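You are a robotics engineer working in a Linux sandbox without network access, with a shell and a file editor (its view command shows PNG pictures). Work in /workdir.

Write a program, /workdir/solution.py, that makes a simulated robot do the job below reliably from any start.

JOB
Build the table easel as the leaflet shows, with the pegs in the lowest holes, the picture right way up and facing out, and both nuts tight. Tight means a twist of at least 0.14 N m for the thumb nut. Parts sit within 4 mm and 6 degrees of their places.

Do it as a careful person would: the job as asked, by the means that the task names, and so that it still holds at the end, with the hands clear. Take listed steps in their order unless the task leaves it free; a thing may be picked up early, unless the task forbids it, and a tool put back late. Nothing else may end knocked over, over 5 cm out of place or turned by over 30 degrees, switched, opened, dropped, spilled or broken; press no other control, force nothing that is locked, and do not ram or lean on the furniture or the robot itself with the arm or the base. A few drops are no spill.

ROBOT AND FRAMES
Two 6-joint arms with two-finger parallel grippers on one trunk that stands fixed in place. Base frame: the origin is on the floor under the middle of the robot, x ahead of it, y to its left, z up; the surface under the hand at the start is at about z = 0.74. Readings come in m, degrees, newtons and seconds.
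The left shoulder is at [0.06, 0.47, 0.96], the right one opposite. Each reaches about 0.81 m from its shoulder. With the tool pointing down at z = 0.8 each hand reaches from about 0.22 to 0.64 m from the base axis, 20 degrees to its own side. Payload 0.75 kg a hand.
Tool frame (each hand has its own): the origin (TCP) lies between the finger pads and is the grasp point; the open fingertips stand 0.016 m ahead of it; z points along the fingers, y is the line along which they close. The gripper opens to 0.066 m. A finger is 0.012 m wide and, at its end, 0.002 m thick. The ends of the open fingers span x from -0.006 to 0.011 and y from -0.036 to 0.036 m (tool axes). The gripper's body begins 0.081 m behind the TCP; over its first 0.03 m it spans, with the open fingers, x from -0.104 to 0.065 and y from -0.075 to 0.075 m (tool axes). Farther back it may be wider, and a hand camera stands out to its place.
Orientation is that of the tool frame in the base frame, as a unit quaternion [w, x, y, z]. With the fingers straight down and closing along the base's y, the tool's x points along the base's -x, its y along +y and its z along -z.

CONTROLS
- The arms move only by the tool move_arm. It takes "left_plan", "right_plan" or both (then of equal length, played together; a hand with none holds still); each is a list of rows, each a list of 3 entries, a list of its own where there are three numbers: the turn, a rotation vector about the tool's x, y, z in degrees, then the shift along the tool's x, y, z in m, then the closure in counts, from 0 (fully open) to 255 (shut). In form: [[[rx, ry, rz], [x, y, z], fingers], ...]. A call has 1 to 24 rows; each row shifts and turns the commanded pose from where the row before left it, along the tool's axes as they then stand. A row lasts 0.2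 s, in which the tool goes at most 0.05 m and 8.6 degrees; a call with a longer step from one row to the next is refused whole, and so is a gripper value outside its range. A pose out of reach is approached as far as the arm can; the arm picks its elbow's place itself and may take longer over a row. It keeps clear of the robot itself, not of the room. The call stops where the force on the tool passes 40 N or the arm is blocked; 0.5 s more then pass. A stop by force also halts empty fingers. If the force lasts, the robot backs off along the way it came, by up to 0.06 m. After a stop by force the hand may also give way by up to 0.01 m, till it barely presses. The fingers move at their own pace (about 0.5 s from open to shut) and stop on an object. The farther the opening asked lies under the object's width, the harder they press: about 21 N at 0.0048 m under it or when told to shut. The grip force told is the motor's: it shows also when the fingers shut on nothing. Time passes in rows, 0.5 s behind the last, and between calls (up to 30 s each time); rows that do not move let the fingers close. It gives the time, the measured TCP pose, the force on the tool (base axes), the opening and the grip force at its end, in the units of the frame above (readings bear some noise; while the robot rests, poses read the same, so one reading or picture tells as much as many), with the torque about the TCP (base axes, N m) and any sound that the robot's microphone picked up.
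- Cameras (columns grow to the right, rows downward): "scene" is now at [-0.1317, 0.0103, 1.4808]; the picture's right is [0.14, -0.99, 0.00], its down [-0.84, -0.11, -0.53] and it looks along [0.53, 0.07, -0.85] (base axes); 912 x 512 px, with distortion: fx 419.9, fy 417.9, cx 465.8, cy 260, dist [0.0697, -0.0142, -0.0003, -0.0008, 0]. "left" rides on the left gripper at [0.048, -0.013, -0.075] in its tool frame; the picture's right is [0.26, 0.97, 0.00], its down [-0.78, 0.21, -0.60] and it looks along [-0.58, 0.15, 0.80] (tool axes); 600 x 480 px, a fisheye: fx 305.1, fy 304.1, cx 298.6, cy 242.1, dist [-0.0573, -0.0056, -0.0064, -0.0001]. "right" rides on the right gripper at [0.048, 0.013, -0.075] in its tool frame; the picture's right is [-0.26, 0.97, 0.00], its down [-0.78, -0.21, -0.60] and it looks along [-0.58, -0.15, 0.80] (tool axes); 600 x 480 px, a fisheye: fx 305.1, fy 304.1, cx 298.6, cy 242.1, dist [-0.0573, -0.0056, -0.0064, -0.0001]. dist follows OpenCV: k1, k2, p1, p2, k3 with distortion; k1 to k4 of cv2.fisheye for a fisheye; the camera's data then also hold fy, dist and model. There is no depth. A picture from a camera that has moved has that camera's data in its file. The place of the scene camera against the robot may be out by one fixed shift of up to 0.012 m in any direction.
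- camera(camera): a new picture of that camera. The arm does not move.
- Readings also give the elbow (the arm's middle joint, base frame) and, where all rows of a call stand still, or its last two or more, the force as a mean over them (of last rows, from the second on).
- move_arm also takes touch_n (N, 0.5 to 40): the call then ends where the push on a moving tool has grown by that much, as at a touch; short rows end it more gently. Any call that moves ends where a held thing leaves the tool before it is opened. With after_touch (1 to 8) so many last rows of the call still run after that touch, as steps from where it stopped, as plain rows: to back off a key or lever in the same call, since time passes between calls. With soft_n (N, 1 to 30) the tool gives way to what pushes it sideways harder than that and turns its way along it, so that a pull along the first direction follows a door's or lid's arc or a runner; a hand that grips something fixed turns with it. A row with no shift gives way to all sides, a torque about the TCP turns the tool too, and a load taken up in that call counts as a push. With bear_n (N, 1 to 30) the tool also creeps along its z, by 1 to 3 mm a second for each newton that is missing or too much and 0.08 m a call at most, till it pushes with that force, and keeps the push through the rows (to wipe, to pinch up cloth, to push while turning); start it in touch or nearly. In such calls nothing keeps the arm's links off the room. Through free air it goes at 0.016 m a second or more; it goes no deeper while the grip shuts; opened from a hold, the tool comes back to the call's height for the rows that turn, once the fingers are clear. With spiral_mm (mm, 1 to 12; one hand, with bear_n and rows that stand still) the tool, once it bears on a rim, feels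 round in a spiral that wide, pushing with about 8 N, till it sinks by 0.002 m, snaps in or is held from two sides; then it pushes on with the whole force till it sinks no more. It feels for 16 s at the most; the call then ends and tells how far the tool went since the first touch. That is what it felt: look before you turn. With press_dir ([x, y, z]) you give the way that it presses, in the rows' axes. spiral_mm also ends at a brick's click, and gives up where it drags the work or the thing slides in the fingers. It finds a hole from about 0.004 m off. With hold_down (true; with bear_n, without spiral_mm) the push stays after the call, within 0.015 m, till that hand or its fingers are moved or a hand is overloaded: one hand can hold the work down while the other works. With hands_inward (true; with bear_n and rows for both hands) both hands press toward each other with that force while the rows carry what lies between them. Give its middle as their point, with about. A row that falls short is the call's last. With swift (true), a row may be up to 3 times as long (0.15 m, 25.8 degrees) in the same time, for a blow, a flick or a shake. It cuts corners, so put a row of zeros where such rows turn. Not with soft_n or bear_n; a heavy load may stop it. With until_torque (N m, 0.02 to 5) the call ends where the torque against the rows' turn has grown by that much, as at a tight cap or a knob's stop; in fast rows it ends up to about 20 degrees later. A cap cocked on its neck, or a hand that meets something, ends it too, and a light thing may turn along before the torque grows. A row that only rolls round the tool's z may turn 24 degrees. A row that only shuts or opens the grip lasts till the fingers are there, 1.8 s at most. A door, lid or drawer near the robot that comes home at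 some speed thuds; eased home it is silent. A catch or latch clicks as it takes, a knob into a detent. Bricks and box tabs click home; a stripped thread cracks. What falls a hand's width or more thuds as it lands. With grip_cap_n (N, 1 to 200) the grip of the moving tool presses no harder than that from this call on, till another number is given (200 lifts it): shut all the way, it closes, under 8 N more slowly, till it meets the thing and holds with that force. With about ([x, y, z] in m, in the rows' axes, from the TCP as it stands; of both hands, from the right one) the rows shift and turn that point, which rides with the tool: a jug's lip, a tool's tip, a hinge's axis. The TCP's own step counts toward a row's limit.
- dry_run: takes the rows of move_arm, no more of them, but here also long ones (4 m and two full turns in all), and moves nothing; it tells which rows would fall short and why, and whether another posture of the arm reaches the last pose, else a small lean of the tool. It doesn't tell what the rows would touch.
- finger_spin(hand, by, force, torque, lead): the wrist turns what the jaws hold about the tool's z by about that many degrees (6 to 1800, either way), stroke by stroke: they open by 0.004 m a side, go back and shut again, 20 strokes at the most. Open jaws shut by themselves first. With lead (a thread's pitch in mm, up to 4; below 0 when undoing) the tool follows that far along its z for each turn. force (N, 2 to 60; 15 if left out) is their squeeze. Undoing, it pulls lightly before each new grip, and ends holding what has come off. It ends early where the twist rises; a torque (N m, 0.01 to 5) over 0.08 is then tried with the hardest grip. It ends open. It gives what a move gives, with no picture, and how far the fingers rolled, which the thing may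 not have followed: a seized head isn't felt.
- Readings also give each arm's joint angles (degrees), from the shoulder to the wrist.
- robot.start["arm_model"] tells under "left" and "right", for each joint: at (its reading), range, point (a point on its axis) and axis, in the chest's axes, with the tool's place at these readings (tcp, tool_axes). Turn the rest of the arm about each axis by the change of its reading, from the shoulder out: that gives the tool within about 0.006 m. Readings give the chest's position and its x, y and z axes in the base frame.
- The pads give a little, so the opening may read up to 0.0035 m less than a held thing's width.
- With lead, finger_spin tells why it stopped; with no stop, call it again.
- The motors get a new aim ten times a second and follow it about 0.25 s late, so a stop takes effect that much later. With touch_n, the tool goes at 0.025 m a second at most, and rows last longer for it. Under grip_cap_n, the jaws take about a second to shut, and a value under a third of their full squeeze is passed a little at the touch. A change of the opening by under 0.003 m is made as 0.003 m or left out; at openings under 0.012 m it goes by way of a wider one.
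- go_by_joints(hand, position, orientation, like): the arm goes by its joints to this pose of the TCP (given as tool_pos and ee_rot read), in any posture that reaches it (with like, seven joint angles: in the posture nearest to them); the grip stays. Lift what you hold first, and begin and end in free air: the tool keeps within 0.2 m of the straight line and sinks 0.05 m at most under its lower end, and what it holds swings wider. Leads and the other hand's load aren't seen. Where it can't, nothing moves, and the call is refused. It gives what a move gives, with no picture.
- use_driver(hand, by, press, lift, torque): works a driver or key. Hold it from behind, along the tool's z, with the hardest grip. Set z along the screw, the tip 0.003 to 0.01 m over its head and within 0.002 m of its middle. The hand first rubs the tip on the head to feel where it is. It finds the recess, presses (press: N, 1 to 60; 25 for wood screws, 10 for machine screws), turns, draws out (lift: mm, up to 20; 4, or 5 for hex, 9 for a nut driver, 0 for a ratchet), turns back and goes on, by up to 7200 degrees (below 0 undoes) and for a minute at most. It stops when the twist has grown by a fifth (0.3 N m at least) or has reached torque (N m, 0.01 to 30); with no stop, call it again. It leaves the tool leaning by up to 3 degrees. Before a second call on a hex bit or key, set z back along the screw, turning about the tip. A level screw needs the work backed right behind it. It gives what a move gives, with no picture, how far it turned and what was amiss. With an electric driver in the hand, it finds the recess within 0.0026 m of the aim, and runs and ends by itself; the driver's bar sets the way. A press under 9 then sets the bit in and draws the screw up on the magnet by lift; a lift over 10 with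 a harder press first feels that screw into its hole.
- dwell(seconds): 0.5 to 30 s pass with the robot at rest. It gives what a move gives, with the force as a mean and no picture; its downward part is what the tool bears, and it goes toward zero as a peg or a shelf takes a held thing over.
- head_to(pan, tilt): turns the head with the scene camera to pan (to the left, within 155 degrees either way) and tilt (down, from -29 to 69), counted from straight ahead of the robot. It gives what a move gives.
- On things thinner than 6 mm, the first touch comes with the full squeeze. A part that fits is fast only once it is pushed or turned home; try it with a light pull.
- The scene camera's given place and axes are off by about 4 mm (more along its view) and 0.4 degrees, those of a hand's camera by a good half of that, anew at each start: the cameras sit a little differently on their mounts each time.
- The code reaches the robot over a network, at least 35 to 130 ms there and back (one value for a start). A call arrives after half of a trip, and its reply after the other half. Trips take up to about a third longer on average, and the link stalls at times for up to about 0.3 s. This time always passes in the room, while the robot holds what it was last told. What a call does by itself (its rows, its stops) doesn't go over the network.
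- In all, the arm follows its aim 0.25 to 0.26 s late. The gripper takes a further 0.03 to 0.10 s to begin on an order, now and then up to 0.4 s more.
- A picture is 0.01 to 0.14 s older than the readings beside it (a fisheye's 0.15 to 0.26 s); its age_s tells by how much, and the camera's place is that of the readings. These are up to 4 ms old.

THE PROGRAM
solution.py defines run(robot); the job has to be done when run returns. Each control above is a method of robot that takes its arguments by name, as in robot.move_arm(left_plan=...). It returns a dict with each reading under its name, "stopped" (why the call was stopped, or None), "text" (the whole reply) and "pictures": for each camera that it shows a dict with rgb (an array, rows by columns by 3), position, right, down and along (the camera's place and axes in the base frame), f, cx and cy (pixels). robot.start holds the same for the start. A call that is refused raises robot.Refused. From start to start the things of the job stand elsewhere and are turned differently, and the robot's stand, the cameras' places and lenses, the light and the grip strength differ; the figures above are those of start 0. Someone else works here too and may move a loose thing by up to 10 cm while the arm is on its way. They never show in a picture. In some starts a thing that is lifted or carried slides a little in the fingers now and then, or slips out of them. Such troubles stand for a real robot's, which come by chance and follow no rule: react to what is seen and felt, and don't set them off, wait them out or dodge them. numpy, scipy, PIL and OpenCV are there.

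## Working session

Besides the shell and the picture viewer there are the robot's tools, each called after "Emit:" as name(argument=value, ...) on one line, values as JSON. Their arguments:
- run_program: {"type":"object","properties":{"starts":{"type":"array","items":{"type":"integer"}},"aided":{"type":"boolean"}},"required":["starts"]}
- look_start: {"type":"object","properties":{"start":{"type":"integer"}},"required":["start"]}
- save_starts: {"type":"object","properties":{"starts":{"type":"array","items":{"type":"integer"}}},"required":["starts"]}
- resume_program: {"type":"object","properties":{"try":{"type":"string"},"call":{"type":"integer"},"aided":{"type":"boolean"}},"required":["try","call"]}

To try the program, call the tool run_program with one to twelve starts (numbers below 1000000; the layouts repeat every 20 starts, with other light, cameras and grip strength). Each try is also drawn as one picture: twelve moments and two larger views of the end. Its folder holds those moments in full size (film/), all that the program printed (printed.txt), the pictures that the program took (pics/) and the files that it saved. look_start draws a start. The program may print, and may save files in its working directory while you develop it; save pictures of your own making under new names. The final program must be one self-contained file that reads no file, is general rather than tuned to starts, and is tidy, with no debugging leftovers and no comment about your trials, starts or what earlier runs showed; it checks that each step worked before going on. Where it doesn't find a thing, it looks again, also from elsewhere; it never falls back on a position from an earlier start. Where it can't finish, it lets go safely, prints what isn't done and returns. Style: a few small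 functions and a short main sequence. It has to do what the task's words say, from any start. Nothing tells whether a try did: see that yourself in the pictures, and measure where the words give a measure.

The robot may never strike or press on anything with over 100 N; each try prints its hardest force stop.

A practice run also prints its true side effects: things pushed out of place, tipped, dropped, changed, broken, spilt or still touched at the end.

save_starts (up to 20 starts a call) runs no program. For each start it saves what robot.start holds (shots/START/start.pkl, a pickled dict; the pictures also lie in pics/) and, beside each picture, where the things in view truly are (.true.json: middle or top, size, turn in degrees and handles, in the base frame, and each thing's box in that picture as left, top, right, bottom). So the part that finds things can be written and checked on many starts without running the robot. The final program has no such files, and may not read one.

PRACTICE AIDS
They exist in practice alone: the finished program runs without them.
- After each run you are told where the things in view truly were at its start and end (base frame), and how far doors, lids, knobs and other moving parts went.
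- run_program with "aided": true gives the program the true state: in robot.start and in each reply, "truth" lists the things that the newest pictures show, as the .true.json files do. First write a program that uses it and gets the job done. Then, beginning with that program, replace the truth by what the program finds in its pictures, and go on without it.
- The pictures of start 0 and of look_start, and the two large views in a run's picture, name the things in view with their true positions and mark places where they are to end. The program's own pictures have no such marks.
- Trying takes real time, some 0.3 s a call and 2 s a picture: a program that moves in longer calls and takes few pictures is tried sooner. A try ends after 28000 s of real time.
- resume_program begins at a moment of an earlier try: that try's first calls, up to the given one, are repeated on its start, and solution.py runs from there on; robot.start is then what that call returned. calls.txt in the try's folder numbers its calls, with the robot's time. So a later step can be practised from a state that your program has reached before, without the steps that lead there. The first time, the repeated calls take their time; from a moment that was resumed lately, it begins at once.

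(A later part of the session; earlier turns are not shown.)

```bash
cd /workdir; cat src/f_find.py src/g_plan.py src/h_hand.py
```

```text
# ---------------------------------------------------------------- finding things

FLAT = np.zeros(3)
RESTS = {BASE: [(FLAT, 0)], LEDGE: [(FLAT, 0)], CANVAS: [(FLAT, 0)], CLAMP: [(FLAT, 9.5), (Y * 7, 2.5)],
         RAIL: [(FLAT, 0), (FLAT, 9), (Y * 90, 11)], POT: [(FLAT, 0), (Y * 87, 21)], PEG: [(Y * 90, 7.6)],
         NUT: [(FLAT, 0), (X * 180, 15), (Y * 90, 13.5)],
         UPRIGHT: [(spin, height) for spin in (Y * 90, np.full(3, 69.28)) for height in (8, 20)]}


def guesses(cell, shape, views, centre, reach):
    """Resting poses round the centre (in the board's frame), the likeliest first."""
    board, found, steps = cell.board.T, [], np.arange(-reach, reach + 1, 5.0)
    spots = np.array([(x, y, -9 * (abs(x) > 165 or abs(y) > 405)) for x in steps + centre[0] for y in steps + centre[1]])
    for spin, height in RESTS[shape]:
        round_ = shape in (POT, NUT) and not spin[1]
        for yaw in [0] if round_ else np.arange(0, 360, np.clip(500 / np.ptp(shape.corners, axis=0).max(), 4, 20)):
            T, score = pose(Z * height, Z * yaw) @ turn(spin), 0
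            T = pose(-at(T, shape.middle) * (1, 1, 0)) @ T
            for view in views:
                k = np.flatnonzero(shape.outline(at(inv(board @ pose((*centre[:2], 0)) @ T), view.T[:3, 3])))
                k = k[np.linspace(0, len(k) - 1, 40).astype(int)]
                points = at(board, at(T, shape.points[k]) + spots[:, None])
                pixels = view.project(points)
                along = view.project(points + shape.along[k] @ (board @ T)[:3, :3].T) - pixels
                score += view.edge_strength(pixels, along[..., ::-1] * (1, -1), 2).mean(1)
            found += [(score[k], pose(spots[k]) @ T) for k in np.argsort(-score)[:40 if round_ else 3]]
    return [T for _, T in sorted(found, key=lambda f: -f[0])]


def locate(cell, part, views, centre, reach):
    """Tries to make out a part round the centre, lying flat or else tilted, and puts it in the scene."""
    shape, obstacles, tried, best = part.shape, cell.obstacles(None, cell.board), [], (0.58, None, None)
    tilt = 14 if shape in (POT, NUT, PEG) else 3
    for T in guesses(cell, shape, views, centre, reach):
        if len(tried) == 8:
            break
        alike = any(norm(at(T, shape.corners) - at(old, shape.corners), axis=1).max() < 12 for old in tried)
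        taken = any(norm(at(other.T, other.shape.middle) - at(cell.board.T @ T, shape.middle)) < 18 for other in cell.scene[1:])
        if not alike and not taken and obstacles.gap([(shape, cell.board.T @ pose(Z * 4) @ T)]) > -5:
            tried.append(T)
            for sigma, doubt in (((4, 4, 0.5, 0.5, 0.5, 3), 0), ((4, 4, 4, tilt, tilt, 3), 0.06)):
                part.lay(cell.board, T, sigma)
                share, count = fit(views, [part], cell.scene + [part])[part]
                if share * count / (count + 25) - doubt > best[0]:
                    best = share * count / (count + 25) - doubt, inv(cell.board.T) @ part.T, np.minimum(sigma, (1.5,) * 3 + (3, 3, 1))
    if best[1] is not None:
        part.lay(cell.board, *best[1:])
        fit(views, [part], cell.scene + [part])
        cell.scene.append(part)
    log('locate',names(cell)[part],round(best[0],2),six(inv(cell.board.T)@part.T))
    return part in cell.scene


def seek(cell, part, centre, reach):
    """Looks for a part round the centre from ever new sides."""
    if part in cell.scene:
        cell.scene.remove(part)
    point, views, last = at(cell.board.T, (*centre[:2], 0)), [], inv(cell.board.T) @ part.T
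    arm = min((a for a in cell.arms if not a.held), key=lambda a: norm(a.mount[:3, 3] - point))
    spots = point + rng.uniform(-reach, reach, (300, 3)) * (1, 1, 0) + Z * 8
    worth, others = np.exp(-(norm(spots - point, axis=1) / reach) ** 2), [(b.shape, b.T) for b in cell.scene]
    cell.park(cell.other(arm))
    arm.grip(OPEN)
    for _ in range(6):
        choice = cell.viewpoints(arm, rng.choice(spots, p=worth / worth.sum()), (190, 330), cell.obstacles(arm), 29, 25)
        ranked = sorted(choice, key=lambda c: -worth @ c[1].shows(spots, others) * (c[1].T[2, 3] > 900)
                        * min([norm(c[1].T[:3, 3] - view.T[:3, 3]) for view in views] + [120]))
        arm.visit([q for q, _ in ranked])
        cell.look([arm])
        views += cell.views
        worth = worth * np.where(views[-1].shows(spots, others), 0.5, 1)
        if len(views) > 1 and locate(cell, part, views[-3:], centre, reach):
            return
    part.put(cell.board, last, 0)
    raise Trouble("it is not to be found")


def calibrate(cell, arm):
    """Looks at the board from six unlike postures, which shows the arm's true geometry."""
    been, views = [], []
    for y, distances in zip((130, 200, 60, 300, 20, 260), [(330, 380)] * 2 + [(220, 320)] * 4):
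        choice = cell.viewpoints(arm, at(cell.board.T, Y * y * arm.side), distances, cell.obstacles(arm), 29, 25)
        ranked = sorted(choice, key=lambda c: -min([norm(c[0] - old) for old in been] + [60]) * (c[1].T[2, 2] < -0.4)
                        * sum(map(len, c[1].edges(cell.scene, cell.scene).values())) ** 0.5)
        arm.visit([q for q, _ in ranked])
        been.append(arm.q)
        cell.look([arm], (arm.jaws[:2], []))
        views += cell.views
    return views


def survey(cell):
    """Calibrates the arms and finds the parts that have no fixed place on the board."""
    fit([cell.view()], cell.scene, cell.scene)
    for arm in cell.arms:
        arm.anchor()
        cell.park(arm)
    views = []
    for arm in cell.arms:
        views += calibrate(cell, arm)
        cell.park(arm)
    for part, centre, reach in ((cell.ledge, (-100, -265, 0), 70), (cell.rail, (60, -265, 0), 70), (cell.pot, (0, 340, 0), 150),
                                *((nut, (-50, 340, 0), 130) for nut in cell.nuts)):
        views.sort(key=lambda view: -unit(at(inv(view.T) @ cell.board.T, centre))[2])
        if not locate(cell, part, views[:3], centre, reach):
            seek(cell, part, centre, reach)


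# ---------------------------------------------------------------- planning

Grasp = namedtuple("Grasp", "T width cost")


def pinches(points, closing, toward, leans, width, reach, sides=(1, -1), cost=0):
    """Grasps as tool poses in a part's frame. The fingertips pass the point by reach; the middle is best."""
    return [Grasp(aimed(point, at(turn(closing * lean), toward), closing * side) @ pose(Z * reach - PAD), width,
                  cost + abs(point[1]) / 30) for point, lean, side in product(points, leans, sides)]


TILTS = np.r_[-75:76:15, -52, 52, -67, 67]
GRASPS = {
    UPRIGHT: [g for closing, toward, side in ((Y, X, -1), (X, Y, 1))
              for g in pinches([Z * 100, Z * 135], closing, toward, range(-45, 46, 15), 16, 5, [side])],
    PEG: pinches([Z * 11], Y, -Z, range(0, 91, 15), 15.2, 4),
    POT: pinches([Z * 34], Y, -Z, range(0, 61, 15), 45.5, 5) + pinches([Z * 30], Y, -Z, range(75, 121, 15), 45.5, 5, cost=2),
    NUT: pinches([Z * 11], Y, -Z, range(0, 91, 6), 27.5, 4),
    LEDGE: pinches(box([-10.3], range(-90, 91, 15), [9]), X, -Z, TILTS, 53, 3)
    + pinches(box([-10.3], (-45, 0, 45), [10]), unit(X - Z * 0.12), -Z - X * 0.12, [0], 53, 3, cost=3),
    CLAMP: pinches(box([-8.5], range(-75, 76, 15), [7]), X, -Z, TILTS, 49, 3),
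    RAIL: pinches(box([0], range(-70, 71, 14), [7]), X, -Z, TILTS, 22, 3) + pinches([Z * 6], Z, X, TILTS, 12, 4),
    CANVAS: pinches(box([0], (-80, -25, 0, 25, 80), [112]), X, -Z, TILTS, 15, 4),
}
ROUND = [turn(Z * angle) for angle in range(0, 360, 15)]
ALIKE = {UPRIGHT: ROUND[::12], PEG: ROUND, POT: ROUND, NUT: ROUND, LEDGE: ROUND[:1], CLAMP: ROUND[:1], CANVAS: ROUND[:1],
         RAIL: ROUND[::12] + [T @ pose(Z * 12, X * 180) for T in ROUND[::12]]}


def best_turn(arm, obstacles, shape, grasp, T, way):
    """The cost of a grasp at a part that is at T and moves by way, and the cheapest of the part's symmetries."""
    options, best = [], (np.inf, None)
    for S in ALIKE[shape]:
        tool = T @ S @ grasp.T
        if arm.solve(tool) is not None:
            postures = [arm.solve(P) for P in (tool, tool @ pose(-Z * 35), pose(way / 2) @ tool, pose(way) @ tool)]
            if all(q is not None for q in postures):
                options.append((40 / (min(map(slack, postures)) + 1), S, postures))
    for cost, S, postures in sorted(options, key=lambda option: option[0]):
        worst = 0
        for q in postures:
            if cost + worst < best[0]:
                body = arm.body(q, grasp.width + 9)
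                bulk, jaws = obstacles.gap(body[:3]), obstacles.gap(body[3:])
                worst = max(worst, 50 / bulk + 10 / jaws if min(bulk / 2, jaws) > 1.5 else np.inf)
        if cost + worst < best[0]:
            best = cost + worst, S
    return best


def way_out(obstacles, part):
    """The straight move that frees a part: a peg leaves its hole lengthwise, all else goes up."""
    if part.shape is PEG and obstacles.gap([(PEG, part.T)]) < -2:
        return part.T[:3, 2] * 32
    return Z * 40


def meeting(giver, taker, obstacles, shape, first, second):
    """The cost of passing a part between these two grasps, and the pose in the air where that is done."""
    best = np.inf, None
    hands = Obstacles(giver.grasper(first.T, first.width + 12) + giver.grasper(first.T @ pose(-Z * 20), first.width + 12))
    gap = min(hands.gap(taker.grasper(second.T @ pose(-Z * back), second.width + 16)) for back in (0, 20))
    for _ in range(40 if gap > 3 else 0):
        wanted = [rng.normal((0.4, -0.8 * arm.side, -0.3), 0.35) for arm in (giver, taker)]
        spot, axes = rng.uniform((240, -130, 900), (460, 130, 1130)), [first.T[:3, 2], rng.normal(second.T[:3, 2], 0.2)]
        T = aimed(spot, np.subtract(*wanted), np.add(*wanted)) @ inv(aimed(first.T[:3, 3], np.subtract(*axes), np.add(*axes)))
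        postures = [(arm, arm.solve(T @ grasp.T @ pose(-Z * back))) for arm, grasp in ((giver, first), (taker, second)) for back in (0, 40)]
        if all(q is not None for _, q in postures):
            cost = 60 / (min(slack(q) for _, q in postures) + 1) + 20 / gap
            if cost < best[0] and all(obstacles.gap(arm.body(q, OPEN) + [(shape, T)]) > 25 for arm, q in postures):
                best = cost, T
    return best


def plan(cell, part, goal, way):
    """How to get a part to its goal: an (arm, grasp), or two of them and the pose where the part is passed."""
    shape, obstacles, picks, places = part.shape, cell.obstacles(None, part), {}, {}
    holder = cell.holder
    if holder:
        picks[holder, None] = grasp = Grasp(inv(holder.load[1]), holder.width, 0)
        cost, S = best_turn(holder, obstacles, shape, grasp, goal, way)
        if S is not None:
            return cost, [(holder, grasp)], None
    for arm, (k, grasp) in product(cell.arms, enumerate(GRASPS[shape])):
        cost, S = (0, None) if holder else best_turn(arm, obstacles, shape, grasp, part.T, way_out(obstacles, part))
        if S is not None:
            picks[arm, k] = Grasp(S @ grasp.T, grasp.width, cost + grasp.cost)
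        cost, S = best_turn(arm, obstacles, shape, grasp, goal, way)
        if S is not None:
            places[arm, k] = grasp._replace(cost=cost + grasp.cost)
    plans = [(grasp.cost + places[key].cost, [(key[0], grasp)], None) for key, grasp in picks.items() if key in places]
    passes = [(first.cost + second.cost + 8 + rng.random(), giver, first, taker, second._replace(T=S @ second.T))
              for ((giver, _), first), ((taker, _), second) in product(picks.items(), places.items())
              if giver is not taker for S in ALIKE[shape] * (4 if holder else 1)]
    for tried, (cost, giver, first, taker, second) in enumerate(sorted(passes, key=lambda option: option[0])[:3000]):
        if plans and (tried > 300 or cost > min(option[0] for option in plans)):
            break
        extra, T = meeting(giver, taker, obstacles, shape, first, second)
        if T is not None:
            plans.append((cost + extra, [(giver, first), (taker, second)], T))
    if not plans:
        raise Trouble("no grasp serves")
    return min(plans, key=lambda option: option[0])


# ---------------------------------------------------------------- handling

SHIFTED, SLID, SLIPPED = (1.5, 1.5, 1.5, 2, 2, 2), (1.2, 0.1, 1.2, 0.3, 2.5, 0.3), (0.5, 0.1, 0.5, 0.3, 1.2, 0.3)


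def sight(cell, arms, part, sigma, *others):
    """Looks at a part that may have moved by about sigma, on the table or in the fingers, and gives the others' shares."""
    frame = cell.holder.clasp if cell.holder and cell.holder.held is part else part
    *shares, own = cell.look(arms, *others, ([part], [(frame, sigma)]))
    if own < (0.4 if part.shape is PEG else 0.55):
        raise Trouble("it is not where it was")
    return shares


def way_back(arm, T, width):
    """The shift in the tool's frame, straight back or aslant, that best gets the hand clear from this pose."""
    obstacles = arm.cell.obstacles(arm)

    def room(shift):
        postures = [arm.solve(T @ pose(shift * share)) for share in (0.3, 0.6, 1)]
        if any(q is None for q in postures):
            return -np.inf
        *near, far = (obstacles.gap(arm.body(q, width)) for q in postures)
        return 3 * min(*near, 4) + min(far, 16) + min(slack(postures[-1]), 4) - abs(shift[0]) / 30

    return max((at(turn(Y * angle), -Z * length) for length in (35, 48) for angle in range(-45, 46, 15)), key=room)


def pick(cell, arm, part, grasp, force):
    """Grips a part, from where it lies or from the other hand, and lifts it."""
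    giver, obstacles = cell.holder, cell.obstacles(arm, part)
    way = way_out(obstacles, part)
    opening = max(np.minimum(OPEN, grasp.width + np.arange(8, 22, 2)),
                  key=lambda w: min(obstacles.gap(arm.grasper(part.T @ grasp.T, w)), (w - grasp.width) / 2))
    arm.grip(opening)
    back = way_back(arm, part.T @ grasp.T, opening)
    arm.travel(arm.solve(part.T @ grasp.T @ pose(back)))
    for share, sigma in ((0.45, SLID if giver else SHIFTED), (0, SLIPPED if giver else 0.4)):
        sight(cell, [arm, giver] if giver else [arm], part, sigma)
        arm.settle(part.T @ grasp.T @ pose(back * share), PAD, 1 + 2 * share)
    if norm(at(inv(part.T @ grasp.T) @ arm.hand.T, PAD) - PAD) > 4:
        raise Trouble("the fingers do not get at it")
    arm.rest()
    arm.grip(0, force)
    if abs(arm.width + 1.5 - grasp.width) > 4:
        raise Trouble("the fingers missed it")
    arm.hold(part, grasp.T)
    if giver:
        giver.held = None
        withdraw(giver)
    else:
        cell.taken_from = part.T
        arm.slide(pose(way) @ arm.hand.T, 5)
    sight(cell, [arm], part, SLID)


def withdraw(arm, margin=12):
    arm.grip(min(OPEN, arm.width + margin))
    arm.slide(arm.hand.T @ pose(way_back(arm, arm.hand.T, arm.width)))


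def put_down(cell, arm):
    """Lays the held part back where it lay, or else on a free spot of the board, as level as the grip allows."""
    part, (shape, load) = arm.held, arm.load
    obstacles, places, options = cell.obstacles(arm, part), [(pose(Z) @ cell.taken_from @ S, 0) for S in ALIKE[shape]], []
    for (spin, _), _ in product(RESTS[shape], range(1500)):
        tilt = rng.normal(size=3) * rng.choice((0, 0, 10, 30)) * (shape is not CANVAS)
        T = pose(rng.uniform((-140, -380, 0), (140, 380, 0)), Z * rng.uniform(0, 360)) @ turn(tilt) @ turn(spin)
        places.append((cell.board.T @ pose(Z * (1.5 - at(T, shape.corners)[:, 2].min())) @ T, 1 + norm(tilt) / 5))
    for T, cost in places:
        postures = [arm.solve(pose(Z * height) @ T @ inv(load)) for height in (0, 20, 40)]
        if all(q is not None for q in postures):
            room = obstacles.gap(arm.body(postures[0], arm.width + 12))
            if room > 2 and (not cost or obstacles.gap([(shape, pose(Z * 25) @ T)]) > 23):
                options.append((cost + 10 / room + 10 / (min(map(slack, postures)) + 1), T))
    if not options:
        raise Trouble("it cannot be put down")
    T = min(options, key=lambda option: option[0])[1]
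    arm.travel(arm.solve(pose(Z * 40) @ T @ inv(load)))
    sight(cell, [arm], part, SLIPPED)
    arm.settle(pose(Z * 15) @ T @ inv(arm.load[1]), PAD, 1.5)
    arm.slide(T @ inv(arm.load[1]), 4)
    arm.rest()
    part.lay(cell.board, inv(cell.board.T) @ part.T, SHIFTED)
    arm.held = None
    withdraw(arm)


def fetch(cell, part, goal, way, force):
    """Gets the part into a hand that can bring it to its goal, and gives that arm."""
    _, legs, meeting_place = plan(cell, part, goal, way)
    (arm, grasp), (last, last_grasp) = legs[0], legs[-1]
    log('plan',names(cell)[part],_,[(a.name,at(g.T,PAD).round(),g.T[:3,2].round(1)) for a,g in legs])
    cell.park(cell.other(arm))
    if not arm.held:
        pick(cell, arm, part, grasp, force)
    if last is not arm:
        arm.travel(arm.solve(meeting_place @ inv(arm.load[1])))
        pick(cell, last, part, last_grasp, force)
        cell.park(arm)
    return last


def knowledge(view, body, point, radius, scene):
    """What a view tells about the position of the body's edges near the point, as an information matrix."""
    k = view.edges([body], scene).get(body, np.zeros(0, int))
    k = k[norm(at(body.T, body.shape.points[k]) - point, axis=1) < radius]
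    _, normals, slope, _ = view.predict(body, k)
    rows = np.einsum("ni,nij->nj", normals, slope[..., :3])
    return rows.T @ rows * min(1, 30 / (len(k) + 1))


def watch(cell, arm, groups, point, radius, tools):
    """Brings the other arm's camera to where it best adds to this arm's, clear of the tool poses to come."""
    helper, own = cell.other(arm), View(cell.lenses[arm.name], arm.eye, arm.bulk)
    swept = [p for T in tools if arm.solve(T) is not None for p in arm.body(arm.solve(T), OPEN, arm.load)]
    known = [0.3 * np.eye(3) + sum(knowledge(own, b, point, radius, cell.scene) for b in group) / 2 for group in groups]
    choice = cell.viewpoints(helper, point, (100 + radius / 2, 260 + radius), cell.obstacles(helper, also=swept), 20, 50)
    ranked = sorted(choice, key=lambda c: sum(np.trace(inv(info + sum(knowledge(c[1], b, point, radius, cell.scene) for b in group)))
                                              for info, group in zip(known, groups)))
    helper.grip(OPEN)
    helper.visit([q for q, _ in ranked])


def behold(cell, groups, point, radius):
    """Brings the cameras of the empty hands to where they best show these groups of bodies near the point."""
    for arm in sorted(cell.arms, key=lambda arm: -norm(arm.mount[:3, 3] - point)):
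        if not cell.other(arm).held:
            watch(cell, arm, groups, point, radius, [])
```

```bash
cd /workdir; cat src/i_fit.py src/j_nut.py src/k_main.py
```

```text
# ---------------------------------------------------------------- putting parts in their places

Seat = namedtuple("Seat", "bearer pose entry partners radius")
NUDGED, ROCKED = (1, 1, 0, 0, 0, 0.5), (0, 0, 0.05, 0.15, 0.2, 0.2)
PLAY = {UPRIGHT: (0.05, 0.05, 0.1, 0.15, 0.12, 0.3), PEG: (0.1, 0.1, 0.4, 0.6, 0.6, 0), NUT: (0.15, 0.15, 0.2, 0.2, 0.2, 0),
        POT: (0.2, 0.2, 0.1, 0.2, 0.2, 0), LEDGE: (0.3, 0.3, 0.15, 0.1, 0.4, 0.15), CANVAS: (0.5, 0.4, 0.15, 0.1, 0.3, 0.2),
        CLAMP: (0.4, 0.5, 0.15, 0.1, 0.4, 0.2), RAIL: (0.4, 0.6, 0.1, 0.1, 0.3, 0.3)}
CREEPS = {PEG: 2, NUT: 2, CANVAS: 1}


def between(cell, height, ahead=0):
    """The pose midway between the uprights at this height over their feet."""
    right, left = (at(upright.T, Z * height) for upright in cell.uprights)
    return aimed((left + right) / 2, sum(upright.T[:3, 2] for upright in cell.uprights), left - right) @ pose(-X * ahead)


def stir(cell, arms, part, sigma):
    """Looks at a part and at the easel, which it may have pushed about. The fitted parts move within their play,
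    and some creep along one axis."""
    cell.stand.forget(0.85)
    for other in cell.easel:
        other.forget([1 if axis == CREEPS.get(other.shape) else 0.9 for axis in range(6)])
    doubts = [(other, PLAY[other.shape]) for other in cell.easel if other is not part]
    posts = [([other], [(other, play)]) for other, play in doubts if other.shape is UPRIGHT]
    rest = [(other, play) for other, play in doubts if other.shape is not UPRIGHT]
    groups = [([cell.base], [(cell.base, NUDGED)])] + [([other for other, _ in rest], rest + [(cell.stand, ROCKED)])] * bool(rest)
    if sight(cell, arms, part, sigma, *groups, *posts)[0] < 0.45:
        raise Trouble("the base is not where it was")


class Fitting:
    """A held part on the way to its seat. The part may pivot in the fingers; the hand keeps its attitude."""

    def __init__(self, cell, arm, part, seat):
        self.cell, self.arm, self.part, self.seat = cell, arm, part, seat
        grasp, goal = Grasp(inv(arm.load[1]), arm.width, 0), seat.pose(0)
        _, S = best_turn(arm, cell.obstacles(None, part), part.shape, grasp, goal, goal[:3, 2] * (seat.entry + 15))
        if S is None:
            raise Trouble("a part is held so that it cannot be put in")
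        part.nominal = part.nominal @ inv(S)
        self.attitude, self.tip = inv(arm.load[1]), Z * part.shape.corners[:, 2].min()

    @property
    def height(self):
        return (inv(self.seat.pose(0)) @ self.part.T)[2, 3]

    def miss(self, point):
        """How far this point of the part lies beside its way."""
        return (at(inv(self.seat.pose(self.height)) @ self.part.T, point) - point) * (1, 1, 0)

    def tool(self, height, point, bias=FLAT):
        """The tool's pose at which this point of the part is on its way, at that height."""
        T = self.seat.pose(height) @ self.attitude
        return pose(at(self.seat.pose(height), point + bias) - at(T @ self.arm.load[1], point)) @ T

    def move(self, height, point, bias=FLAT):
        self.arm.nudge(self.tool(height, point, bias), at(self.arm.load[1], point))

    def look(self):
        stir(self.cell, self.cell.arms, self.part, SLIPPED)
        log('   seen %.1f'%self.height,self.miss(self.tip)[:2],spin_of(inv(self.seat.pose(0))@self.part.T),'base',six(inv(self.cell.board.T)@self.cell.base.T)[[0,1,5]])

    def line_up(self, height, within):
        """Hovers before the seat, with the part turned straight if there is room for that."""
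        arm, old, self.attitude = self.arm, self.attitude, inv(self.arm.load[1])
        obstacles = self.cell.obstacles(arm, self.part)
        postures = [arm.solve(self.tool(h, self.tip)) for h in (height, 0)]
        if any(q is None or obstacles.gap(arm.body(q, arm.width)[:3]) < 5 for q in postures):
            self.attitude = old
        arm.settle(self.tool(height, self.tip), at(arm.load[1], self.tip), within)

    def approach(self):
        arm, seat = self.arm, self.seat
        arm.travel(arm.solve(self.tool(seat.entry + 15, self.tip)))
        watch(self.cell, arm, ([self.part], seat.partners), seat.pose(seat.entry)[:3, 3], seat.radius,
              [self.tool(h, self.tip) @ pose(-Z * back) for h in (seat.entry, seat.entry / 2, 0) for back in (0, 35)])
        self.look()
        self.line_up(seat.entry + 5, 2)
        self.look()

    def enter(self):
        """Sets the part against the opening till it goes in."""
        entry = self.seat.entry
        for _ in range(12):
            self.line_up(entry + 2.5, 1)
            bias = FLAT
            for _ in range(4):
                log('   at %.1f'%self.height,self.miss(self.tip)[:2])
                self.move(min(self.height, entry) - 5, self.tip, bias)
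                log('   fk %.1f'%self.height,self.miss(self.tip)[:2])
                bias = np.clip(bias - 0.5 * self.miss(self.tip), -2, 2)
                self.look()
                if self.height < entry - min(3.5, entry / 4):
                    return
                if norm(self.miss(self.tip)) > 1.8:
                    break
            self.move(entry + 3, self.tip)
        raise Trouble("a part does not go in")

    def push_home(self):
        """Slides the part on, in long steps while it runs and short ones while it binds."""
        step, stalls, bias = 6, 0, FLAT
        while self.height > 1 + stalls / 2:
            before, clasp = self.height, at(inv(self.part.T) @ self.arm.clasp.T, FLAT)
            self.move(max(before - step, -3), clasp, bias)
            log('   fk %.1f'%self.height,self.miss(clasp)[:2])
            bias = np.clip(0.7 * bias - 0.5 * self.miss(clasp), -2, 2)
            self.look()
            runs = before - self.height > 0.5 * min(step, before)
            step, stalls = (min(2 * step, 45), 0) if runs else (6, stalls + 1)
            if stalls > 5:
                raise Trouble("a part binds")

    def back_out(self):
        if self.arm.width > 4:
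            way = self.seat.pose(0)[:3, 2] * (self.seat.entry + 15 - self.height)
            self.arm.slide(pose(way) @ self.arm.hand.T, 5)

    def release(self):
        snap(self.cell,'in')
        T, self.arm.held = self.part.T, None
        self.part.put(self.seat.bearer, inv(self.seat.bearer.T) @ T, 0.3)
        self.arm.rest()
        withdraw(self.arm, 9)
        stir(self.cell, self.cell.arms, self.part, 1)
        self.part.rebase()
        log('final %.1f'%self.height,self.miss(self.tip),spin_of(inv(self.seat.pose(0))@self.part.T),'base',six(inv(self.cell.board.T)@self.cell.base.T))


def seats(cell):
    """Where each part belongs, in the leaflet's order. A seat's pose is a function of the height over it."""
    def on(parent, T):
        return lambda height: parent.T @ T @ pose(Z * height)

    def across(level, entry, partners, ahead=0):
        return Seat(cell.stand, lambda height: between(cell, level + height, ahead), entry or STUD_TIP - level, partners, 95)

    base, uprights, ledge = cell.base, cell.uprights, PEG_HOLE + 7.6
    return {
        cell.pot: Seat(base, on(base, pose((-80, 0, 7.2))), 13.5, [base], 45),
        **{upright: Seat(cell.stand, on(base, BEAM @ pose((0, y, -MORTISE_DEPTH))), MORTISE_DEPTH, [base], 40)
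           for upright, y in zip(uprights, (-60, 60))},
        **{peg: Seat(upright, on(upright, pose((-8, 0, PEG_HOLE), -Y * 90)), 25, [upright], 45)
           for peg, upright in zip(cell.pegs, uprights)},
        cell.ledge: across(ledge, None, uprights),
        cell.canvas: across(ledge + 16, 9, [cell.ledge], 18),
        cell.clamp: across(ledge + 16 + 127, None, uprights),
        cell.rail: across(SHOULDER, None, uprights),
        **{nut: Seat(upright, on(upright, pose(Z * (SHOULDER + 12))), STUD_TIP - SHOULDER - 12, [upright], 30)
           for nut, upright in zip(cell.nuts, uprights)},
    }


def offset(cell, part):
    """A part's pose in the frame of its seat."""
    return inv(seats(cell)[part].pose(0)) @ part.T


def seated(cell, part):
    """Whether a part is in its seat. A nut may still be high on its stud, and what can be pushed home a little off."""
    T, room = offset(cell, part), {NUT: (3, 3, 8.5), PEG: (3, 3, 12), CANVAS: (6, 12, 4)}.get(part.shape, 4)
    return part in cell.easel and (abs(T[:3, 3]) < room).all() and T[2, 2] > np.cos(12 * RAD)


def mount(cell, part):
    seat = seats(cell)[part]
    goal = seat.pose(0)
    arm = fetch(cell, part, goal, goal[:3, 2] * (seat.entry + 15), 10 if part.shape is POT else 200)
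    snap(cell,'held')
    fitting = Fitting(cell, arm, part, seat)
    fitting.approach()
    if part.shape is PEG:
        arm.grip(0, 5)
    try:
        fitting.enter()
        if part.shape is not NUT:
            fitting.push_home()
    except Trouble:
        fitting.back_out()
        raise
    fitting.release()
    if not seated(cell, part):
        raise Trouble("it does not sit right")


# ---------------------------------------------------------------- truing up

def pusher(cell, part, spot, way):
    """The arm and the tool pose, in the frame of the part's seat, with the most room to push at this spot."""
    seat, obstacles, options = seats(cell)[part].pose(0), cell.obstacles(None, part), []
    for arm, _ in product(cell.arms, range(900)):
        T = aimed(spot, rng.normal(way, 0.3), rng.normal(size=3)) @ pose(-PAD)
        skew = abs(T[:3, 0] @ way)
        postures = [arm.solve(seat @ pose(way * distance) @ T) for distance in (-35, 2)]
        if T[:3, 2] @ way > 0.6 and skew < 0.4 and all(q is not None for q in postures):
            body = arm.body(postures[1], 0)
            room = min(obstacles.gap(body), obstacles.gap(body[:3]) / 4, *(slack(q) / 2 for q in postures))
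            options.append((room - 2 * skew, arm, pose(-way * 5 * skew) @ T))
    room, arm, T = max(options, key=lambda option: option[0], default=(0, None, None))
    log('shove',names(cell)[part],room,arm and (arm.name,T[:3,2],T[:3,0]))
    if room < 0.3:
        raise Trouble("it cannot be pushed to its place")
    return arm, T


def shove(cell, part, spot, way):
    """Pushes a part along way with shut fingertips, till they stand where this spot of it belongs."""
    seat, (arm, T) = seats(cell)[part], pusher(cell, part, spot, way)

    def tool(distance):
        return seat.pose(0) @ pose(way * distance) @ T

    cell.park(cell.other(arm))
    arm.grip(0)
    arm.travel(arm.solve(tool(-35)))
    watch(cell, arm, [seat.partners], at(seat.pose(0), spot), 60, [tool(-35), tool(0)])
    for distance in (-18, -10, -4, 0, 1.5, 3, 5, 7):
        stir(cell, cell.arms, part, 0.3 + 1.5 * np.r_[abs(way), FLAT])
        reached = (at(inv(tool(0) @ inv(T)) @ arm.hand.T, PAD) - at(T, PAD)) @ way
        log('  reached %.1f'%reached,offset(cell,part)[:3,3],'base',six(inv(cell.board.T)@cell.base.T)[[0,1,5]])
        if reached > -1:
            break
        arm.nudge(tool(distance), PAD)
    part.put(part.parent, inv(part.parent.T) @ part.T @ pose(-way * (offset(cell, part)[:3, 3] @ way)), 0.5)
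    arm.slide(tool(-35))
    if reached < -2.5:
        raise Trouble("it does not go home")


def true_up(cell):
    """Pushes back the pegs and the canvas, which creep when the easel is rocked."""
    for peg in cell.pegs:
        shove(cell, peg, np.array([-4.5, 0, 18]), -Z)
    aside = offset(cell, cell.canvas)[1, 3]
    if abs(aside) > 2:
        shove(cell, cell.canvas, np.array([0, 89 * np.sign(aside), 35]), -Y * np.sign(aside))


# ---------------------------------------------------------------- tightening

TWISTS = pinches([Z * 12], Y, -Z, range(24, 73, 6), 27.5, 5.5)
NOTCH, TIGHT = 5, 0.18


def widest_swing(cell, nut):
    """The arm that can swing farthest round the nut, and its tool poses in the nut's frame, clockwise."""
    obstacles, swings = cell.obstacles(None, nut), []

    def free(arm, T):
        postures = [arm.solve(nut.T @ pose(Z * height) @ T) for height in (4, -7)]
        return all(q is not None and slack(q) > 4.5 for q in postures) and obstacles.gap(arm.body(postures[1], 42)[:3]) > 8

    for arm, grasp in product(cell.arms, TWISTS):
        flagged = [(free(arm, T), T) for T in (turn(-Z * angle) @ grasp.T for angle in range(0, 360, NOTCH))]
        swings += [(arm, [T for _, T in run][:25]) for ok, run in groupby(flagged * 2, key=lambda f: f[0]) if ok]
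    arm, swing = max(swings, key=lambda swing: len(swing[1]), default=(None, []))
    if len(swing) < 5:
        raise Trouble("there is no room to turn it")
    return arm, swing


def sweep(arm, nut, swing):
    """Goes through the swing, bearing down a little. Gives the twist that is read at its end."""
    arm.follow([nut.T @ pose(-Z * min(1, k / 3)) @ T for k, T in enumerate(swing[1:], 1)])
    return arm.torque @ nut.T[:3, 2]


def stroke(cell, arm, nut, swing, force):
    """Swings back, grips the nut, turns it and lets go. Gives the twist."""
    nearest = np.argmin([norm(spin_of(inv(nut.T @ T) @ arm.hand.T)) for T in swing])
    arm.follow([nut.T @ T for T in swing[nearest::-1]])
    stir(cell, [arm], nut, PLAY[NUT])
    arm.settle(nut.T @ swing[0], PAD, 1.2)
    e0=(inv(nut.T)@arm.hand.T@inv(swing[0]))[:3,3]
    arm.rest()
    arm.grip(0, force)
    if not 22 < arm.width < 30:
        raise Trouble("the fingers missed it")
    twist = sweep(arm, nut, swing)
    log('stroke',force,'w %.1f'%arm.width,'err',e0,(inv(nut.T)@arm.hand.T@inv(swing[-1]))[:3,3],'twist %.2f'%twist,arm.squeeze,'h %.2f'%offset(cell,nut)[2,3],'base',six(inv(cell.board.T)@cell.base.T)[[0,1,5]])
    arm.rest()
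    arm.grip(42)
    return twist


def tighten(cell, nut):
    """Runs a nut down with a light grip, then tightens it with short, hard strokes."""
    arm, swing = widest_swing(cell, nut)
    cell.park(cell.other(arm))
    arm.grip(42)
    arm.travel(arm.solve(nut.T @ swing[0] @ pose(-Z * 25)))
    stir(cell, [arm], nut, PLAY[NUT])
    arm.settle(nut.T @ swing[0], PAD, 2)
    idle = [sweep(arm, nut, swing)]
    log('swing',arm.name,len(swing),idle)
    for _ in range(4500 // (NOTCH * len(swing))):
        twist = stroke(cell, arm, nut, swing, 8)
        if offset(cell, nut)[2, 3] > 1.5:
            idle.append(twist)
        elif twist - np.median(idle) > 0.06:
            snap(cell,'seated',(swing,))
            if any(stroke(cell, arm, nut, swing[-7:], 200) - np.median(idle) > TIGHT for _ in range(2)):
                return withdraw(arm, 0)
    raise Trouble("it does not get tight")


# ---------------------------------------------------------------- the job

NAMES = {POT: "the pot", UPRIGHT: "an upright", PEG: "a peg", LEDGE: "the ledge", CANVAS: "the canvas",
         CLAMP: "the clamp bar", RAIL: "the head rail", NUT: "a thumb nut"}


def clear_hands(cell):
    """Takes the empty hands away; a hand that has lost its part is empty, too."""
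    for arm in cell.arms:
        if arm.held and arm.width < 4:
            arm.held.put(cell.board, inv(cell.board.T) @ arm.held.T, 0)
            cell.scene.remove(arm.held)
            arm.held = None
        if not arm.held and cell.obstacles(arm).gap(arm.body(arm.q, arm.width)) < 10:
            with suppress(Trouble):
                withdraw(arm, 12 + 20 * (arm.width < 4))
        arm.anchor()
        if not arm.held:
            with suppress(Trouble):
                cell.park(arm)


def found_at(cell, part, parent, T):
    """Whether a close look from two sides shows the part near this pose."""
    part.put(parent, inv(parent.T) @ T, 0)
    cell.scene = [other for other in cell.scene if other is not part] + [part]
    behold(cell, [[part]], at(T, part.shape.middle), 100)
    return cell.look(cell.arms, ([part], [(part, SHIFTED)]))[0] > 0.68


def recover(cell, part, attempt):
    """After trouble: finds the easel and the part anew, and every other time puts a held part down."""
    clear_hands(cell)
    refit([cell.view()], [cell.base] + cell.easel, cell.scene, [(cell.base, (6, 6, 0, 0, 0, 2))])
    last, seat, arm = part.T, seats(cell)[part], cell.holder
    if arm:
        behold(cell, [[part]], at(last, part.shape.middle), 100)
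        sight(cell, cell.arms, part, SLID)
        cell.park(cell.other(arm))
        if attempt % 2:
            return
        put_down(cell, arm)
        last = part.T
    places = [(part.parent, last)] * (part in cell.scene)
    if norm(offset(cell, part)[:2, 3]) < 12:
        places.append((seat.bearer, seat.pose(6 * (part.shape is NUT))))
    if not any(found_at(cell, part, *place) for place in places):
        part.put(cell.board, inv(cell.board.T) @ last, 0)
        seek(cell, part, at(inv(cell.board.T) @ last, part.shape.middle) + rng.normal(size=3) * 15 * (attempt - 1), 140)


def install(cell, part):
    """Puts a part in its place, in several attempts if need be."""
    for attempt in range(7):
        try:
            if attempt:
                recover(cell, part, attempt)
            if not seated(cell, part):
                mount(cell, part)
            snap(cell,names(cell)[part])
            if part.shape is NUT:
                tighten(cell, part)
            return
        except Trouble as trouble:
            print(f"Trouble with {NAMES[part.shape]}: {trouble}.")
            snap(cell,'trouble')
    raise Trouble(f"{NAMES[part.shape]} and what follows it")
```

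```bash
cd /workdir; cat dev/build.py dev/hooks.py dev/s4.py dev/lib.py dev/ed.py dev/lk.py; ls dev; cat layouts.txt | head -80
```

```text
"usage: build.py steps.py [snapshot]"
import sys,glob,base64
src=''.join(open(f).read() for f in sorted(glob.glob('/workdir/src/[a-y]_*.py')))
st=base64.b64encode(open(glob.glob(sys.argv[2])[0],'rb').read()).decode() if len(sys.argv)>2 else ''
open('/workdir/solution.py','w').write(src+open('/workdir/dev/dbg.py').read()+open('/workdir/dev/hooks.py').read()+open(sys.argv[1]).read()+'\nSTATE=%r\n'%st)
print(len(st),glob.glob(sys.argv[2]) if st else '')
import io
CALLS=[0]; MOVES=[]; NOW=[0]; CELL=[None]; SHOTS=[0]; QUIET=[False]
class Spy:
    def __init__(s,robot): s.robot=robot; s.start=robot.start; s.Refused=robot.Refused; s.last=robot.start
    def __getattr__(s,name):
        def call(**kw):
            r=getattr(s.robot,name)(**kw); CALLS[0]+=1; NOW[0]=r.get('t',NOW[0])
            if 'truth' in r and name=='camera': s.truth={**s.__dict__.get('truth',{}),kw['camera']:r['truth']}
            if name!='camera':
                s.last=r
                ex=[x for x in r['text'].split('\n') if not x.startswith(('hardest press','stops so far','left_','right_','chest','head','t:','left joints','right joints'))]
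                if ex or r['stopped']: log('!!',r['stopped'],ex)
            return r
        return call
def log(*a): print('[%d %.0fs]'%(CALLS[0],NOW[0]),*a,flush=True)
class P(pickle.Pickler):
    def persistent_id(s,o):
        if isinstance(o,Spy): return 'ROBOT'
        if isinstance(o,Shape) or (isinstance(o,type) and o.__module__==Frame.__module__):
            for k,v in globals().items():
                if v is o: return k
                if k in('FINGERS','KNUCKLES') and o in v: return '%s[%d]'%(k,v.index(o))
def dumps(x): f=io.BytesIO(); P(f).dump(x); return f.getvalue()
def loads(b,robot=None):
    class U(pickle.Unpickler):
        def persistent_load(s,k): return robot if k=='ROBOT' else eval(k,globals())
    return U(io.BytesIO(b)).load()
def snap(c,tag='',extra=None):
    keep=c.lenses,getattr(c,'views',None); c.views=[]
    c.lenses={k:{**p,'rgb':np.zeros(p['rgb'].shape,np.uint8)} for k,p in c.lenses.items()}
    open(('pre_%04d.pkl'%CALLS[0]) if tag=='pre' else 'snap_%d%s.pkl'%(CALLS[0],tag and '_'+tag),'wb').write(zlib.compress(dumps((c,Frame.every,Frame.error,Frame.cov.astype(np.float32) if tag=='pre' else Frame.cov,CALLS[0],extra)),1)); c.lenses,c.views=keep
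def restore(b,robot=None):
    c,Frame.every,Frame.error,Frame.cov,CALLS[0],extra=loads(zlib.decompress(b),robot); CELL[0]=c; c.extra=extra; Frame.cov=Frame.cov.astype(float)
    for a in c.arms: a.__dict__.setdefault('strained',False)
    return c
def bare(v):
    w=View(v.picture,v.eye,v.blockers); w.fixed=v.fixed; return w
def hook():
    global fit
    look0,fit0,drive0=Cell.look,fit,Arm.drive
    def look(c,arms,*first):
        for a in arms: a.rest()
        if SAVE: snap(c,'pre',(arms,first))
        r=look0(c,arms,*first); n=names(c)
        log('look',[a.name[0] for a in arms],' '.join('%s %.2f'%('+'.join(n[b] for b in g[0]) if len(g[0])<3 else 'easel',v) for g,v in zip(first,r)))
        cv2.imwrite('look_%04d.jpg'%CALLS[0],np.hstack([overlay(v,c.scene,c.scene,1.5) for v in c.views]),[cv2.IMWRITE_JPEG_QUALITY,85])
        return r
    def drive(a,path,learn=False,**kw):
        q0=a.q; drive0(a,path,learn,**kw); MOVES.append((a.name,q0,np.array(path[-3:]),inverse(inv(a.mount)@a.aim),a.q,learn,bool(a.held)))
    Cell.look,Arm.drive=look,drive
SAVE=True
def state(a,T=None,tag=''):
    r=a.cell.robot.last; e='' if T is None else six(inv(T)@a.hand.T)
    log(tag,a.name[0],'err',e,'q',a.q.round(),'F',r[a.name+'_contact_force'],'w %.1f'%a.width)
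def run(robot):
    import traceback
    hook(); robot=Spy(robot)
    if STATE: c=restore(base64.b64decode(STATE),robot); c.note(robot.start) if 'left_tool_pos' in robot.start else 0
    else: c=CELL[0]=Cell(robot)
    try: steps(c)
    except Exception: print(traceback.format_exc()[-900:])
    snap(c,'end'); pickle.dump(MOVES,open('moves.pkl','wb'))
def offs(c): return 'pegs %.1f %.1f'%tuple(offset(c,p)[2,3] for p in c.pegs),'canvas',six(offset(c,c.canvas))[:3],'base',six(inv(c.board.T)@c.base.T)[[0,1,5]]
def steps(c):
    if not STATE: survey(c); snap(c,'survey')
    for part in list(seats(c))[:LAST]:
        log('=====',names(c)[part],time.ctime())
        if not (STATE and part.shape is not NUT and seated(c,part)): install(c,part)
    if LAST>10:
        snap(c,'tight')
        for a in c.arms: c.park(a)
        behold(c,[c.pegs[:1],c.pegs[1:],[c.canvas]],between(c,PEG_HOLE,20)[:3,3],100); stir(c,c.arms,c.canvas,1); log(*offs(c))
        true_up(c); log(*offs(c))
    for a in c.arms: c.park(a)
    log('done',time.ctime())
LAST=11
import glob,pickle,sys,json,time,os
for f in sorted(glob.glob('/workdir/src/[a-y]_*.py'))+['/workdir/dev/dbg.py','/workdir/dev/hooks.py']: exec(compile(open(f).read(),f,'exec'))
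from tools import grid
def load(p): return restore(open(sorted(glob.glob('/workdir/runs/'+p))[-1],'rb').read())

from tools import loadpic
def pics(run):
    "call number -> picture file"
    d='/workdir/runs/'+run; cams=[int(l.split()[0]) for l in open(d+'/calls.txt') if 'camera' in l]
    fs=sorted(glob.glob(d+'/pics/*.png'),key=lambda f:int(f.split('/')[-1].split('_')[0])); fs=[f for f in fs if not f.split('/')[-1].startswith('000_')]
    return dict(zip(cams[-len(fs):],fs[-len(cams):]))
def viewof(c,f):
    n=f.split('_')[-1][:-4]; arm={'left':c.left,'right':c.right}.get(n)
    return View(loadpic(f),arm.eye if arm else c.head,c.left.bulk+c.right.bulk+[a.stalk for a in c.arms if a is not arm]+[c.platform])
def lastviews(run,c):
    P=pics(run); k=CALLS[0]; out=[]
    while k in P: out.insert(0,viewof(c,P[k])); k-=1
    return out
def sub(f,a,b,n=1):
    f='/workdir/src/'+[x for x in __import__('os').listdir('/workdir/src') if x.startswith(f+'_')][0]
    s=open(f).read(); assert s.count(a)>=1,(f,a); open(f,'w').write(s.replace(a,b) if n==0 else s.replace(a,b,n))
def redo(f,start,end,new):
    f='/workdir/src/'+[x for x in __import__('os').listdir('/workdir/src') if x.startswith(f+'_')][0]
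    s=open(f).read(); i=s.index(start); j=s.index(end,i+1) if end else len(s); open(f,'w').write(s[:i]+new+s[j:])
import cv2,sys,numpy as np
from tools import grid
run=sys.argv[1]; s=float(sys.argv[2])
ims=[]
for k in map(int,sys.argv[3:]):
    im=cv2.imread('/workdir/runs/%s/look_%04d.jpg'%(run,k))
    for j in range(im.shape[1]//900):
        i=cv2.resize(im[:,j*900:j*900+900],None,fx=s,fy=s,interpolation=cv2.INTER_AREA); cv2.putText(i,str(k),(4,20),0,.7,(0,255,0),2); ims.append(i)
cv2.imwrite('/workdir/v/a.png',grid(ims,max(1,int(1850/ims[0].shape[1]))))
base.py
build.py
cal.pkl
cal.py
cal2.pkl
cal2.py
cal3.py
cal_0.5.pkl
cal_1.5.pkl
cal_1.pkl
cal_2.2.pkl
dbg.py
ed.py
f1.py
f2.py
f3.py
f4.py
f5.py
g1.py
g2.py
g3.py
hooks.py
k2.pkl
k2.py
k3.py
k4.py
kcal.py
kin.py
l1.py
l2.py
l3.py
lib.py
lk.py
m1.py
m2.py
mv.py
p1.py
p2.py
p3.py
p4.py
s1.py
s10.py
s2.py
s3.py
s4.py
s5.py
s6.py
s7.py
s8.py
s9.py
t1.py
t2.py
tools.py
vis0.py
x1.py
x2.py
x3.py
x4.py
x5.py
x6.py
x7.py
y1.py
y2.py
y3.py
y4.py
== 0 [0.339, 0.05, 0.764] -90.0 [0.8, 0.32, 0.049]
   blue dipper pot    [0.106, 0.276, 0.772] 108.0 0 [0.047, 0.046, 0.046] 
   blue tray          [0.26, -0.185, 0.752] -90.0 0 [0.1, 0.13, 0.025] 
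   canvas clamp bar   [-0.012, -0.265, 0.762] -90.0 0 [0.17, 0.049, 0.02] 
   canvas ledge       [-0.096, -0.265, 0.761] -90.0 0 [0.21, 0.053, 0.025] 
   easel base         [0.03, 0.0, 0.776] -90.0 0 [0.22, 0.23, 0.054] 
   easel head rail    [0.03, -0.285, 0.76] 92.0 90 [0.16, 0.022, 0.012] 
   easel leaflet      [0.29, 0.271, 0.873] -95.0 0 [0.42, 0.193, 0.265] 
   easel upright      [-0.011, 0.165, 0.769] -90.0 90 [0.016, 0.016, 0.272] 
   easel upright      [-0.011, 0.215, 0.769] -90.0 90 [0.016, 0.016, 0.272] 
   flower canvas      [0.125, -0.265, 0.812] -90.0 0 [0.178, 0.015, 0.127] 
   ledge peg          [0.039, 0.287, 0.777] -90.0 94 [0.016, 0.016, 0.043] 
   ledge peg          [0.039, 0.343, 0.777] -90.0 94 [0.016, 0.016, 0.043] 
   thumb nut          [-0.024, 0.269, 0.756] 177.0 0 [0.028, 0.028, 0.015] 
   thumb nut          [-0.014, 0.364, 0.756] 87.0 0 [0.028, 0.028, 0.015] 
== 1 [0.389, -0.05, 0.764] -90.0 [0.8, 0.32, 0.049]
   blue dipper pot    [0.105, 0.397, 0.772] -179.0 0 [0.047, 0.046, 0.046] 
   blue tray          [0.26, -0.185, 0.752] -90.0 0 [0.1, 0.13, 0.025] 
   canvas clamp bar   [-0.012, -0.265, 0.762] -90.0 0 [0.17, 0.049, 0.02] 
   canvas ledge       [-0.096, -0.265, 0.761] -90.0 0 [0.21, 0.053, 0.025] 
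   easel base         [0.03, 0.0, 0.776] -90.0 0 [0.22, 0.23, 0.054] 
   easel head rail    [0.06, -0.265, 0.764] -90.0 0 [0.16, 0.022, 0.012] 
   easel leaflet      [0.293, 0.295, 0.873] -95.0 0 [0.42, 0.193, 0.265] 
   easel upright      [-0.011, 0.165, 0.769] -90.0 90 [0.016, 0.016, 0.272] 
   easel upright      [-0.011, 0.215, 0.769] -90.0 90 [0.016, 0.016, 0.272] 
   flower canvas      [0.125, -0.265, 0.812] -90.0 0 [0.178, 0.015, 0.127] 
   ledge peg          [0.039, 0.287, 0.777] -90.0 94 [0.016, 0.016, 0.043] 
   ledge peg          [0.039, 0.343, 0.777] -90.0 94 [0.016, 0.016, 0.043] 
   thumb nut          [-0.12, 0.299, 0.756] 131.0 0 [0.028, 0.028, 0.015] 
   thumb nut          [-0.044, 0.364, 0.756] -112.0 0 [0.028, 0.028, 0.015] 
== 2 [0.339, -0.05, 0.764] -90.0 [0.8, 0.32, 0.049]
   blue dipper pot    [0.128, 0.351, 0.772] 24.0 0 [0.047, 0.046, 0.046] 
   blue tray          [0.26, -0.185, 0.752] -90.0 0 [0.1, 0.13, 0.025] 
   canvas clamp bar   [-0.012, -0.265, 0.762] -90.0 0 [0.17, 0.049, 0.02] 
   canvas ledge       [-0.096, -0.265, 0.761] -90.0 0 [0.21, 0.053, 0.025] 
   easel base         [0.03, 0.0, 0.776] -90.0 0 [0.22, 0.23, 0.054] 
   easel head rail    [0.06, -0.265, 0.764] -90.0 0 [0.16, 0.022, 0.012] 
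   easel upright      [-0.011, 0.165, 0.769] -90.0 90 [0.016, 0.016, 0.272] 
   easel upright      [-0.011, 0.215, 0.769] -90.0 90 [0.016, 0.016, 0.272] 
   flower canvas      [0.125, -0.265, 0.812] -90.0 0 [0.178, 0.015, 0.127] 
   ledge peg          [0.039, 0.287, 0.777] -90.0 94 [0.016, 0.016, 0.043] 
   ledge peg          [0.039, 0.343, 0.777] -90.0 94 [0.016, 0.016, 0.043] 
   thumb nut          [-0.028, 0.275, 0.756] 127.0 0 [0.028, 0.028, 0.015] 
   thumb nut          [-0.013, 0.352, 0.756] 162.0 0 [0.028, 0.028, 0.015] 
== 3 [0.439, -0.05, 0.764] -90.0 [0.8, 0.32, 0.049]
   blue dipper pot    [-0.004, 0.417, 0.768] -60.0 16 [0.047, 0.046, 0.046] 
   canvas clamp bar   [-0.012, -0.265, 0.762] -90.0 0 [0.17, 0.049, 0.02] 
   canvas ledge       [-0.127, -0.263, 0.761] 93.0 0 [0.21, 0.053, 0.025] 
   easel base         [0.03, 0.0, 0.776] -90.0 0 [0.22, 0.23, 0.054] 
   easel head rail    [0.06, -0.265, 0.764] -90.0 0 [0.16, 0.022, 0.012] 
   easel upright      [-0.011, 0.165, 0.769] -90.0 90 [0.016, 0.016, 0.272] 
   easel upright      [-0.011, 0.215, 0.769] -90.0 90 [0.016, 0.016, 0.272] 
   flower canvas      [0.125, -0.265, 0.812] -90.0 0 [0.178, 0.015, 0.127] 
   ledge peg          [0.039, 0.287, 0.777] -90.0 94 [0.016, 0.016, 0.043] 
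   ledge peg          [0.039, 0.343, 0.777] -90.0 94 [0.016, 0.016, 0.043] 
   thumb nut          [-0.128, 0.309, 0.756] 78.0 0 [0.028, 0.028, 0.015] 
   thumb nut          [-0.081, 0.41, 0.751] 43.0 42 [0.028, 0.028, 0.015] 
== 4 [0.439, 0.0, 0.764] -90.0 [0.8, 0.32, 0.049]
   blue dipper pot    [0.116, 0.362, 0.772] 139.0 0 [0.047, 0.046, 0.046] 
   blue tray          [0.26, -0.185, 0.752] -90.0 0 [0.1, 0.13, 0.025] 
   canvas clamp bar   [-0.012, -0.265, 0.762] -90.0 0 [0.17, 0.049, 0.02] 
   canvas ledge       [-0.096, -0.265, 0.761] -90.0 0 [0.21, 0.053, 0.025] 
   easel base         [0.03, 0.0, 0.776] -90.0 0 [0.22, 0.23, 0.054] 
   easel head rail    [0.06, -0.265, 0.764] -90.0 0 [0.16, 0.022, 0.012] 
   easel upright      [-0.011, 0.165, 0.769] -90.0 90 [0.016, 0.016, 0.272] 
   easel upright      [-0.011, 0.215, 0.769] -90.0 90 [0.016, 0.016, 0.272] 
   flower canvas      [0.125, -0.265, 0.812] -90.0 0 [0.178, 0.015, 0.127] 
   ledge peg          [0.039, 0.287, 0.777] -90.0 94 [0.016, 0.016, 0.043] 
   ledge peg          [0.039, 0.343, 0.777] -90.0 94 [0.016, 0.016, 0.043] 
   thumb nut          [-0.04, 0.387, 0.756] 0.0 0 [0.028, 0.028, 0.015] 
   thumb nut          [-0.018, 0.281, 0.756] 63.0 0 [0.028, 0.028, 0.015] 
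== 5 [0.489, -0.05, 0.764] -90.0 [0.8, 0.32, 0.049]
   blue dipper pot    [0.074, 0.417, 0.768] 116.0 16 [0.047, 0.046, 0.046] 
   canvas clamp bar   [-0.012, -0.265, 0.762] -90.0 0 [0.17, 0.049, 0.02] 
   canvas ledge       [-0.096, -0.265, 0.761] -90.0 0 [0.21, 0.053, 0.025] 
   easel base         [0.03, 0.0, 0.776] -90.0 0 [0.22, 0.23, 0.054] 
   easel head rail    [0.06, -0.265, 0.764] -90.0 0 [0.16, 0.022, 0.012] 
   easel upright      [-0.011, 0.165, 0.769] -90.0 90 [0.016, 0.016, 0.272] 
   easel upright      [-0.011, 0.215, 0.769] -90.0 90 [0.016, 0.016, 0.272] 
   flower canvas      [0.125, -0.265, 0.812] -90.0 0 [0.178, 0.015, 0.127] 
```

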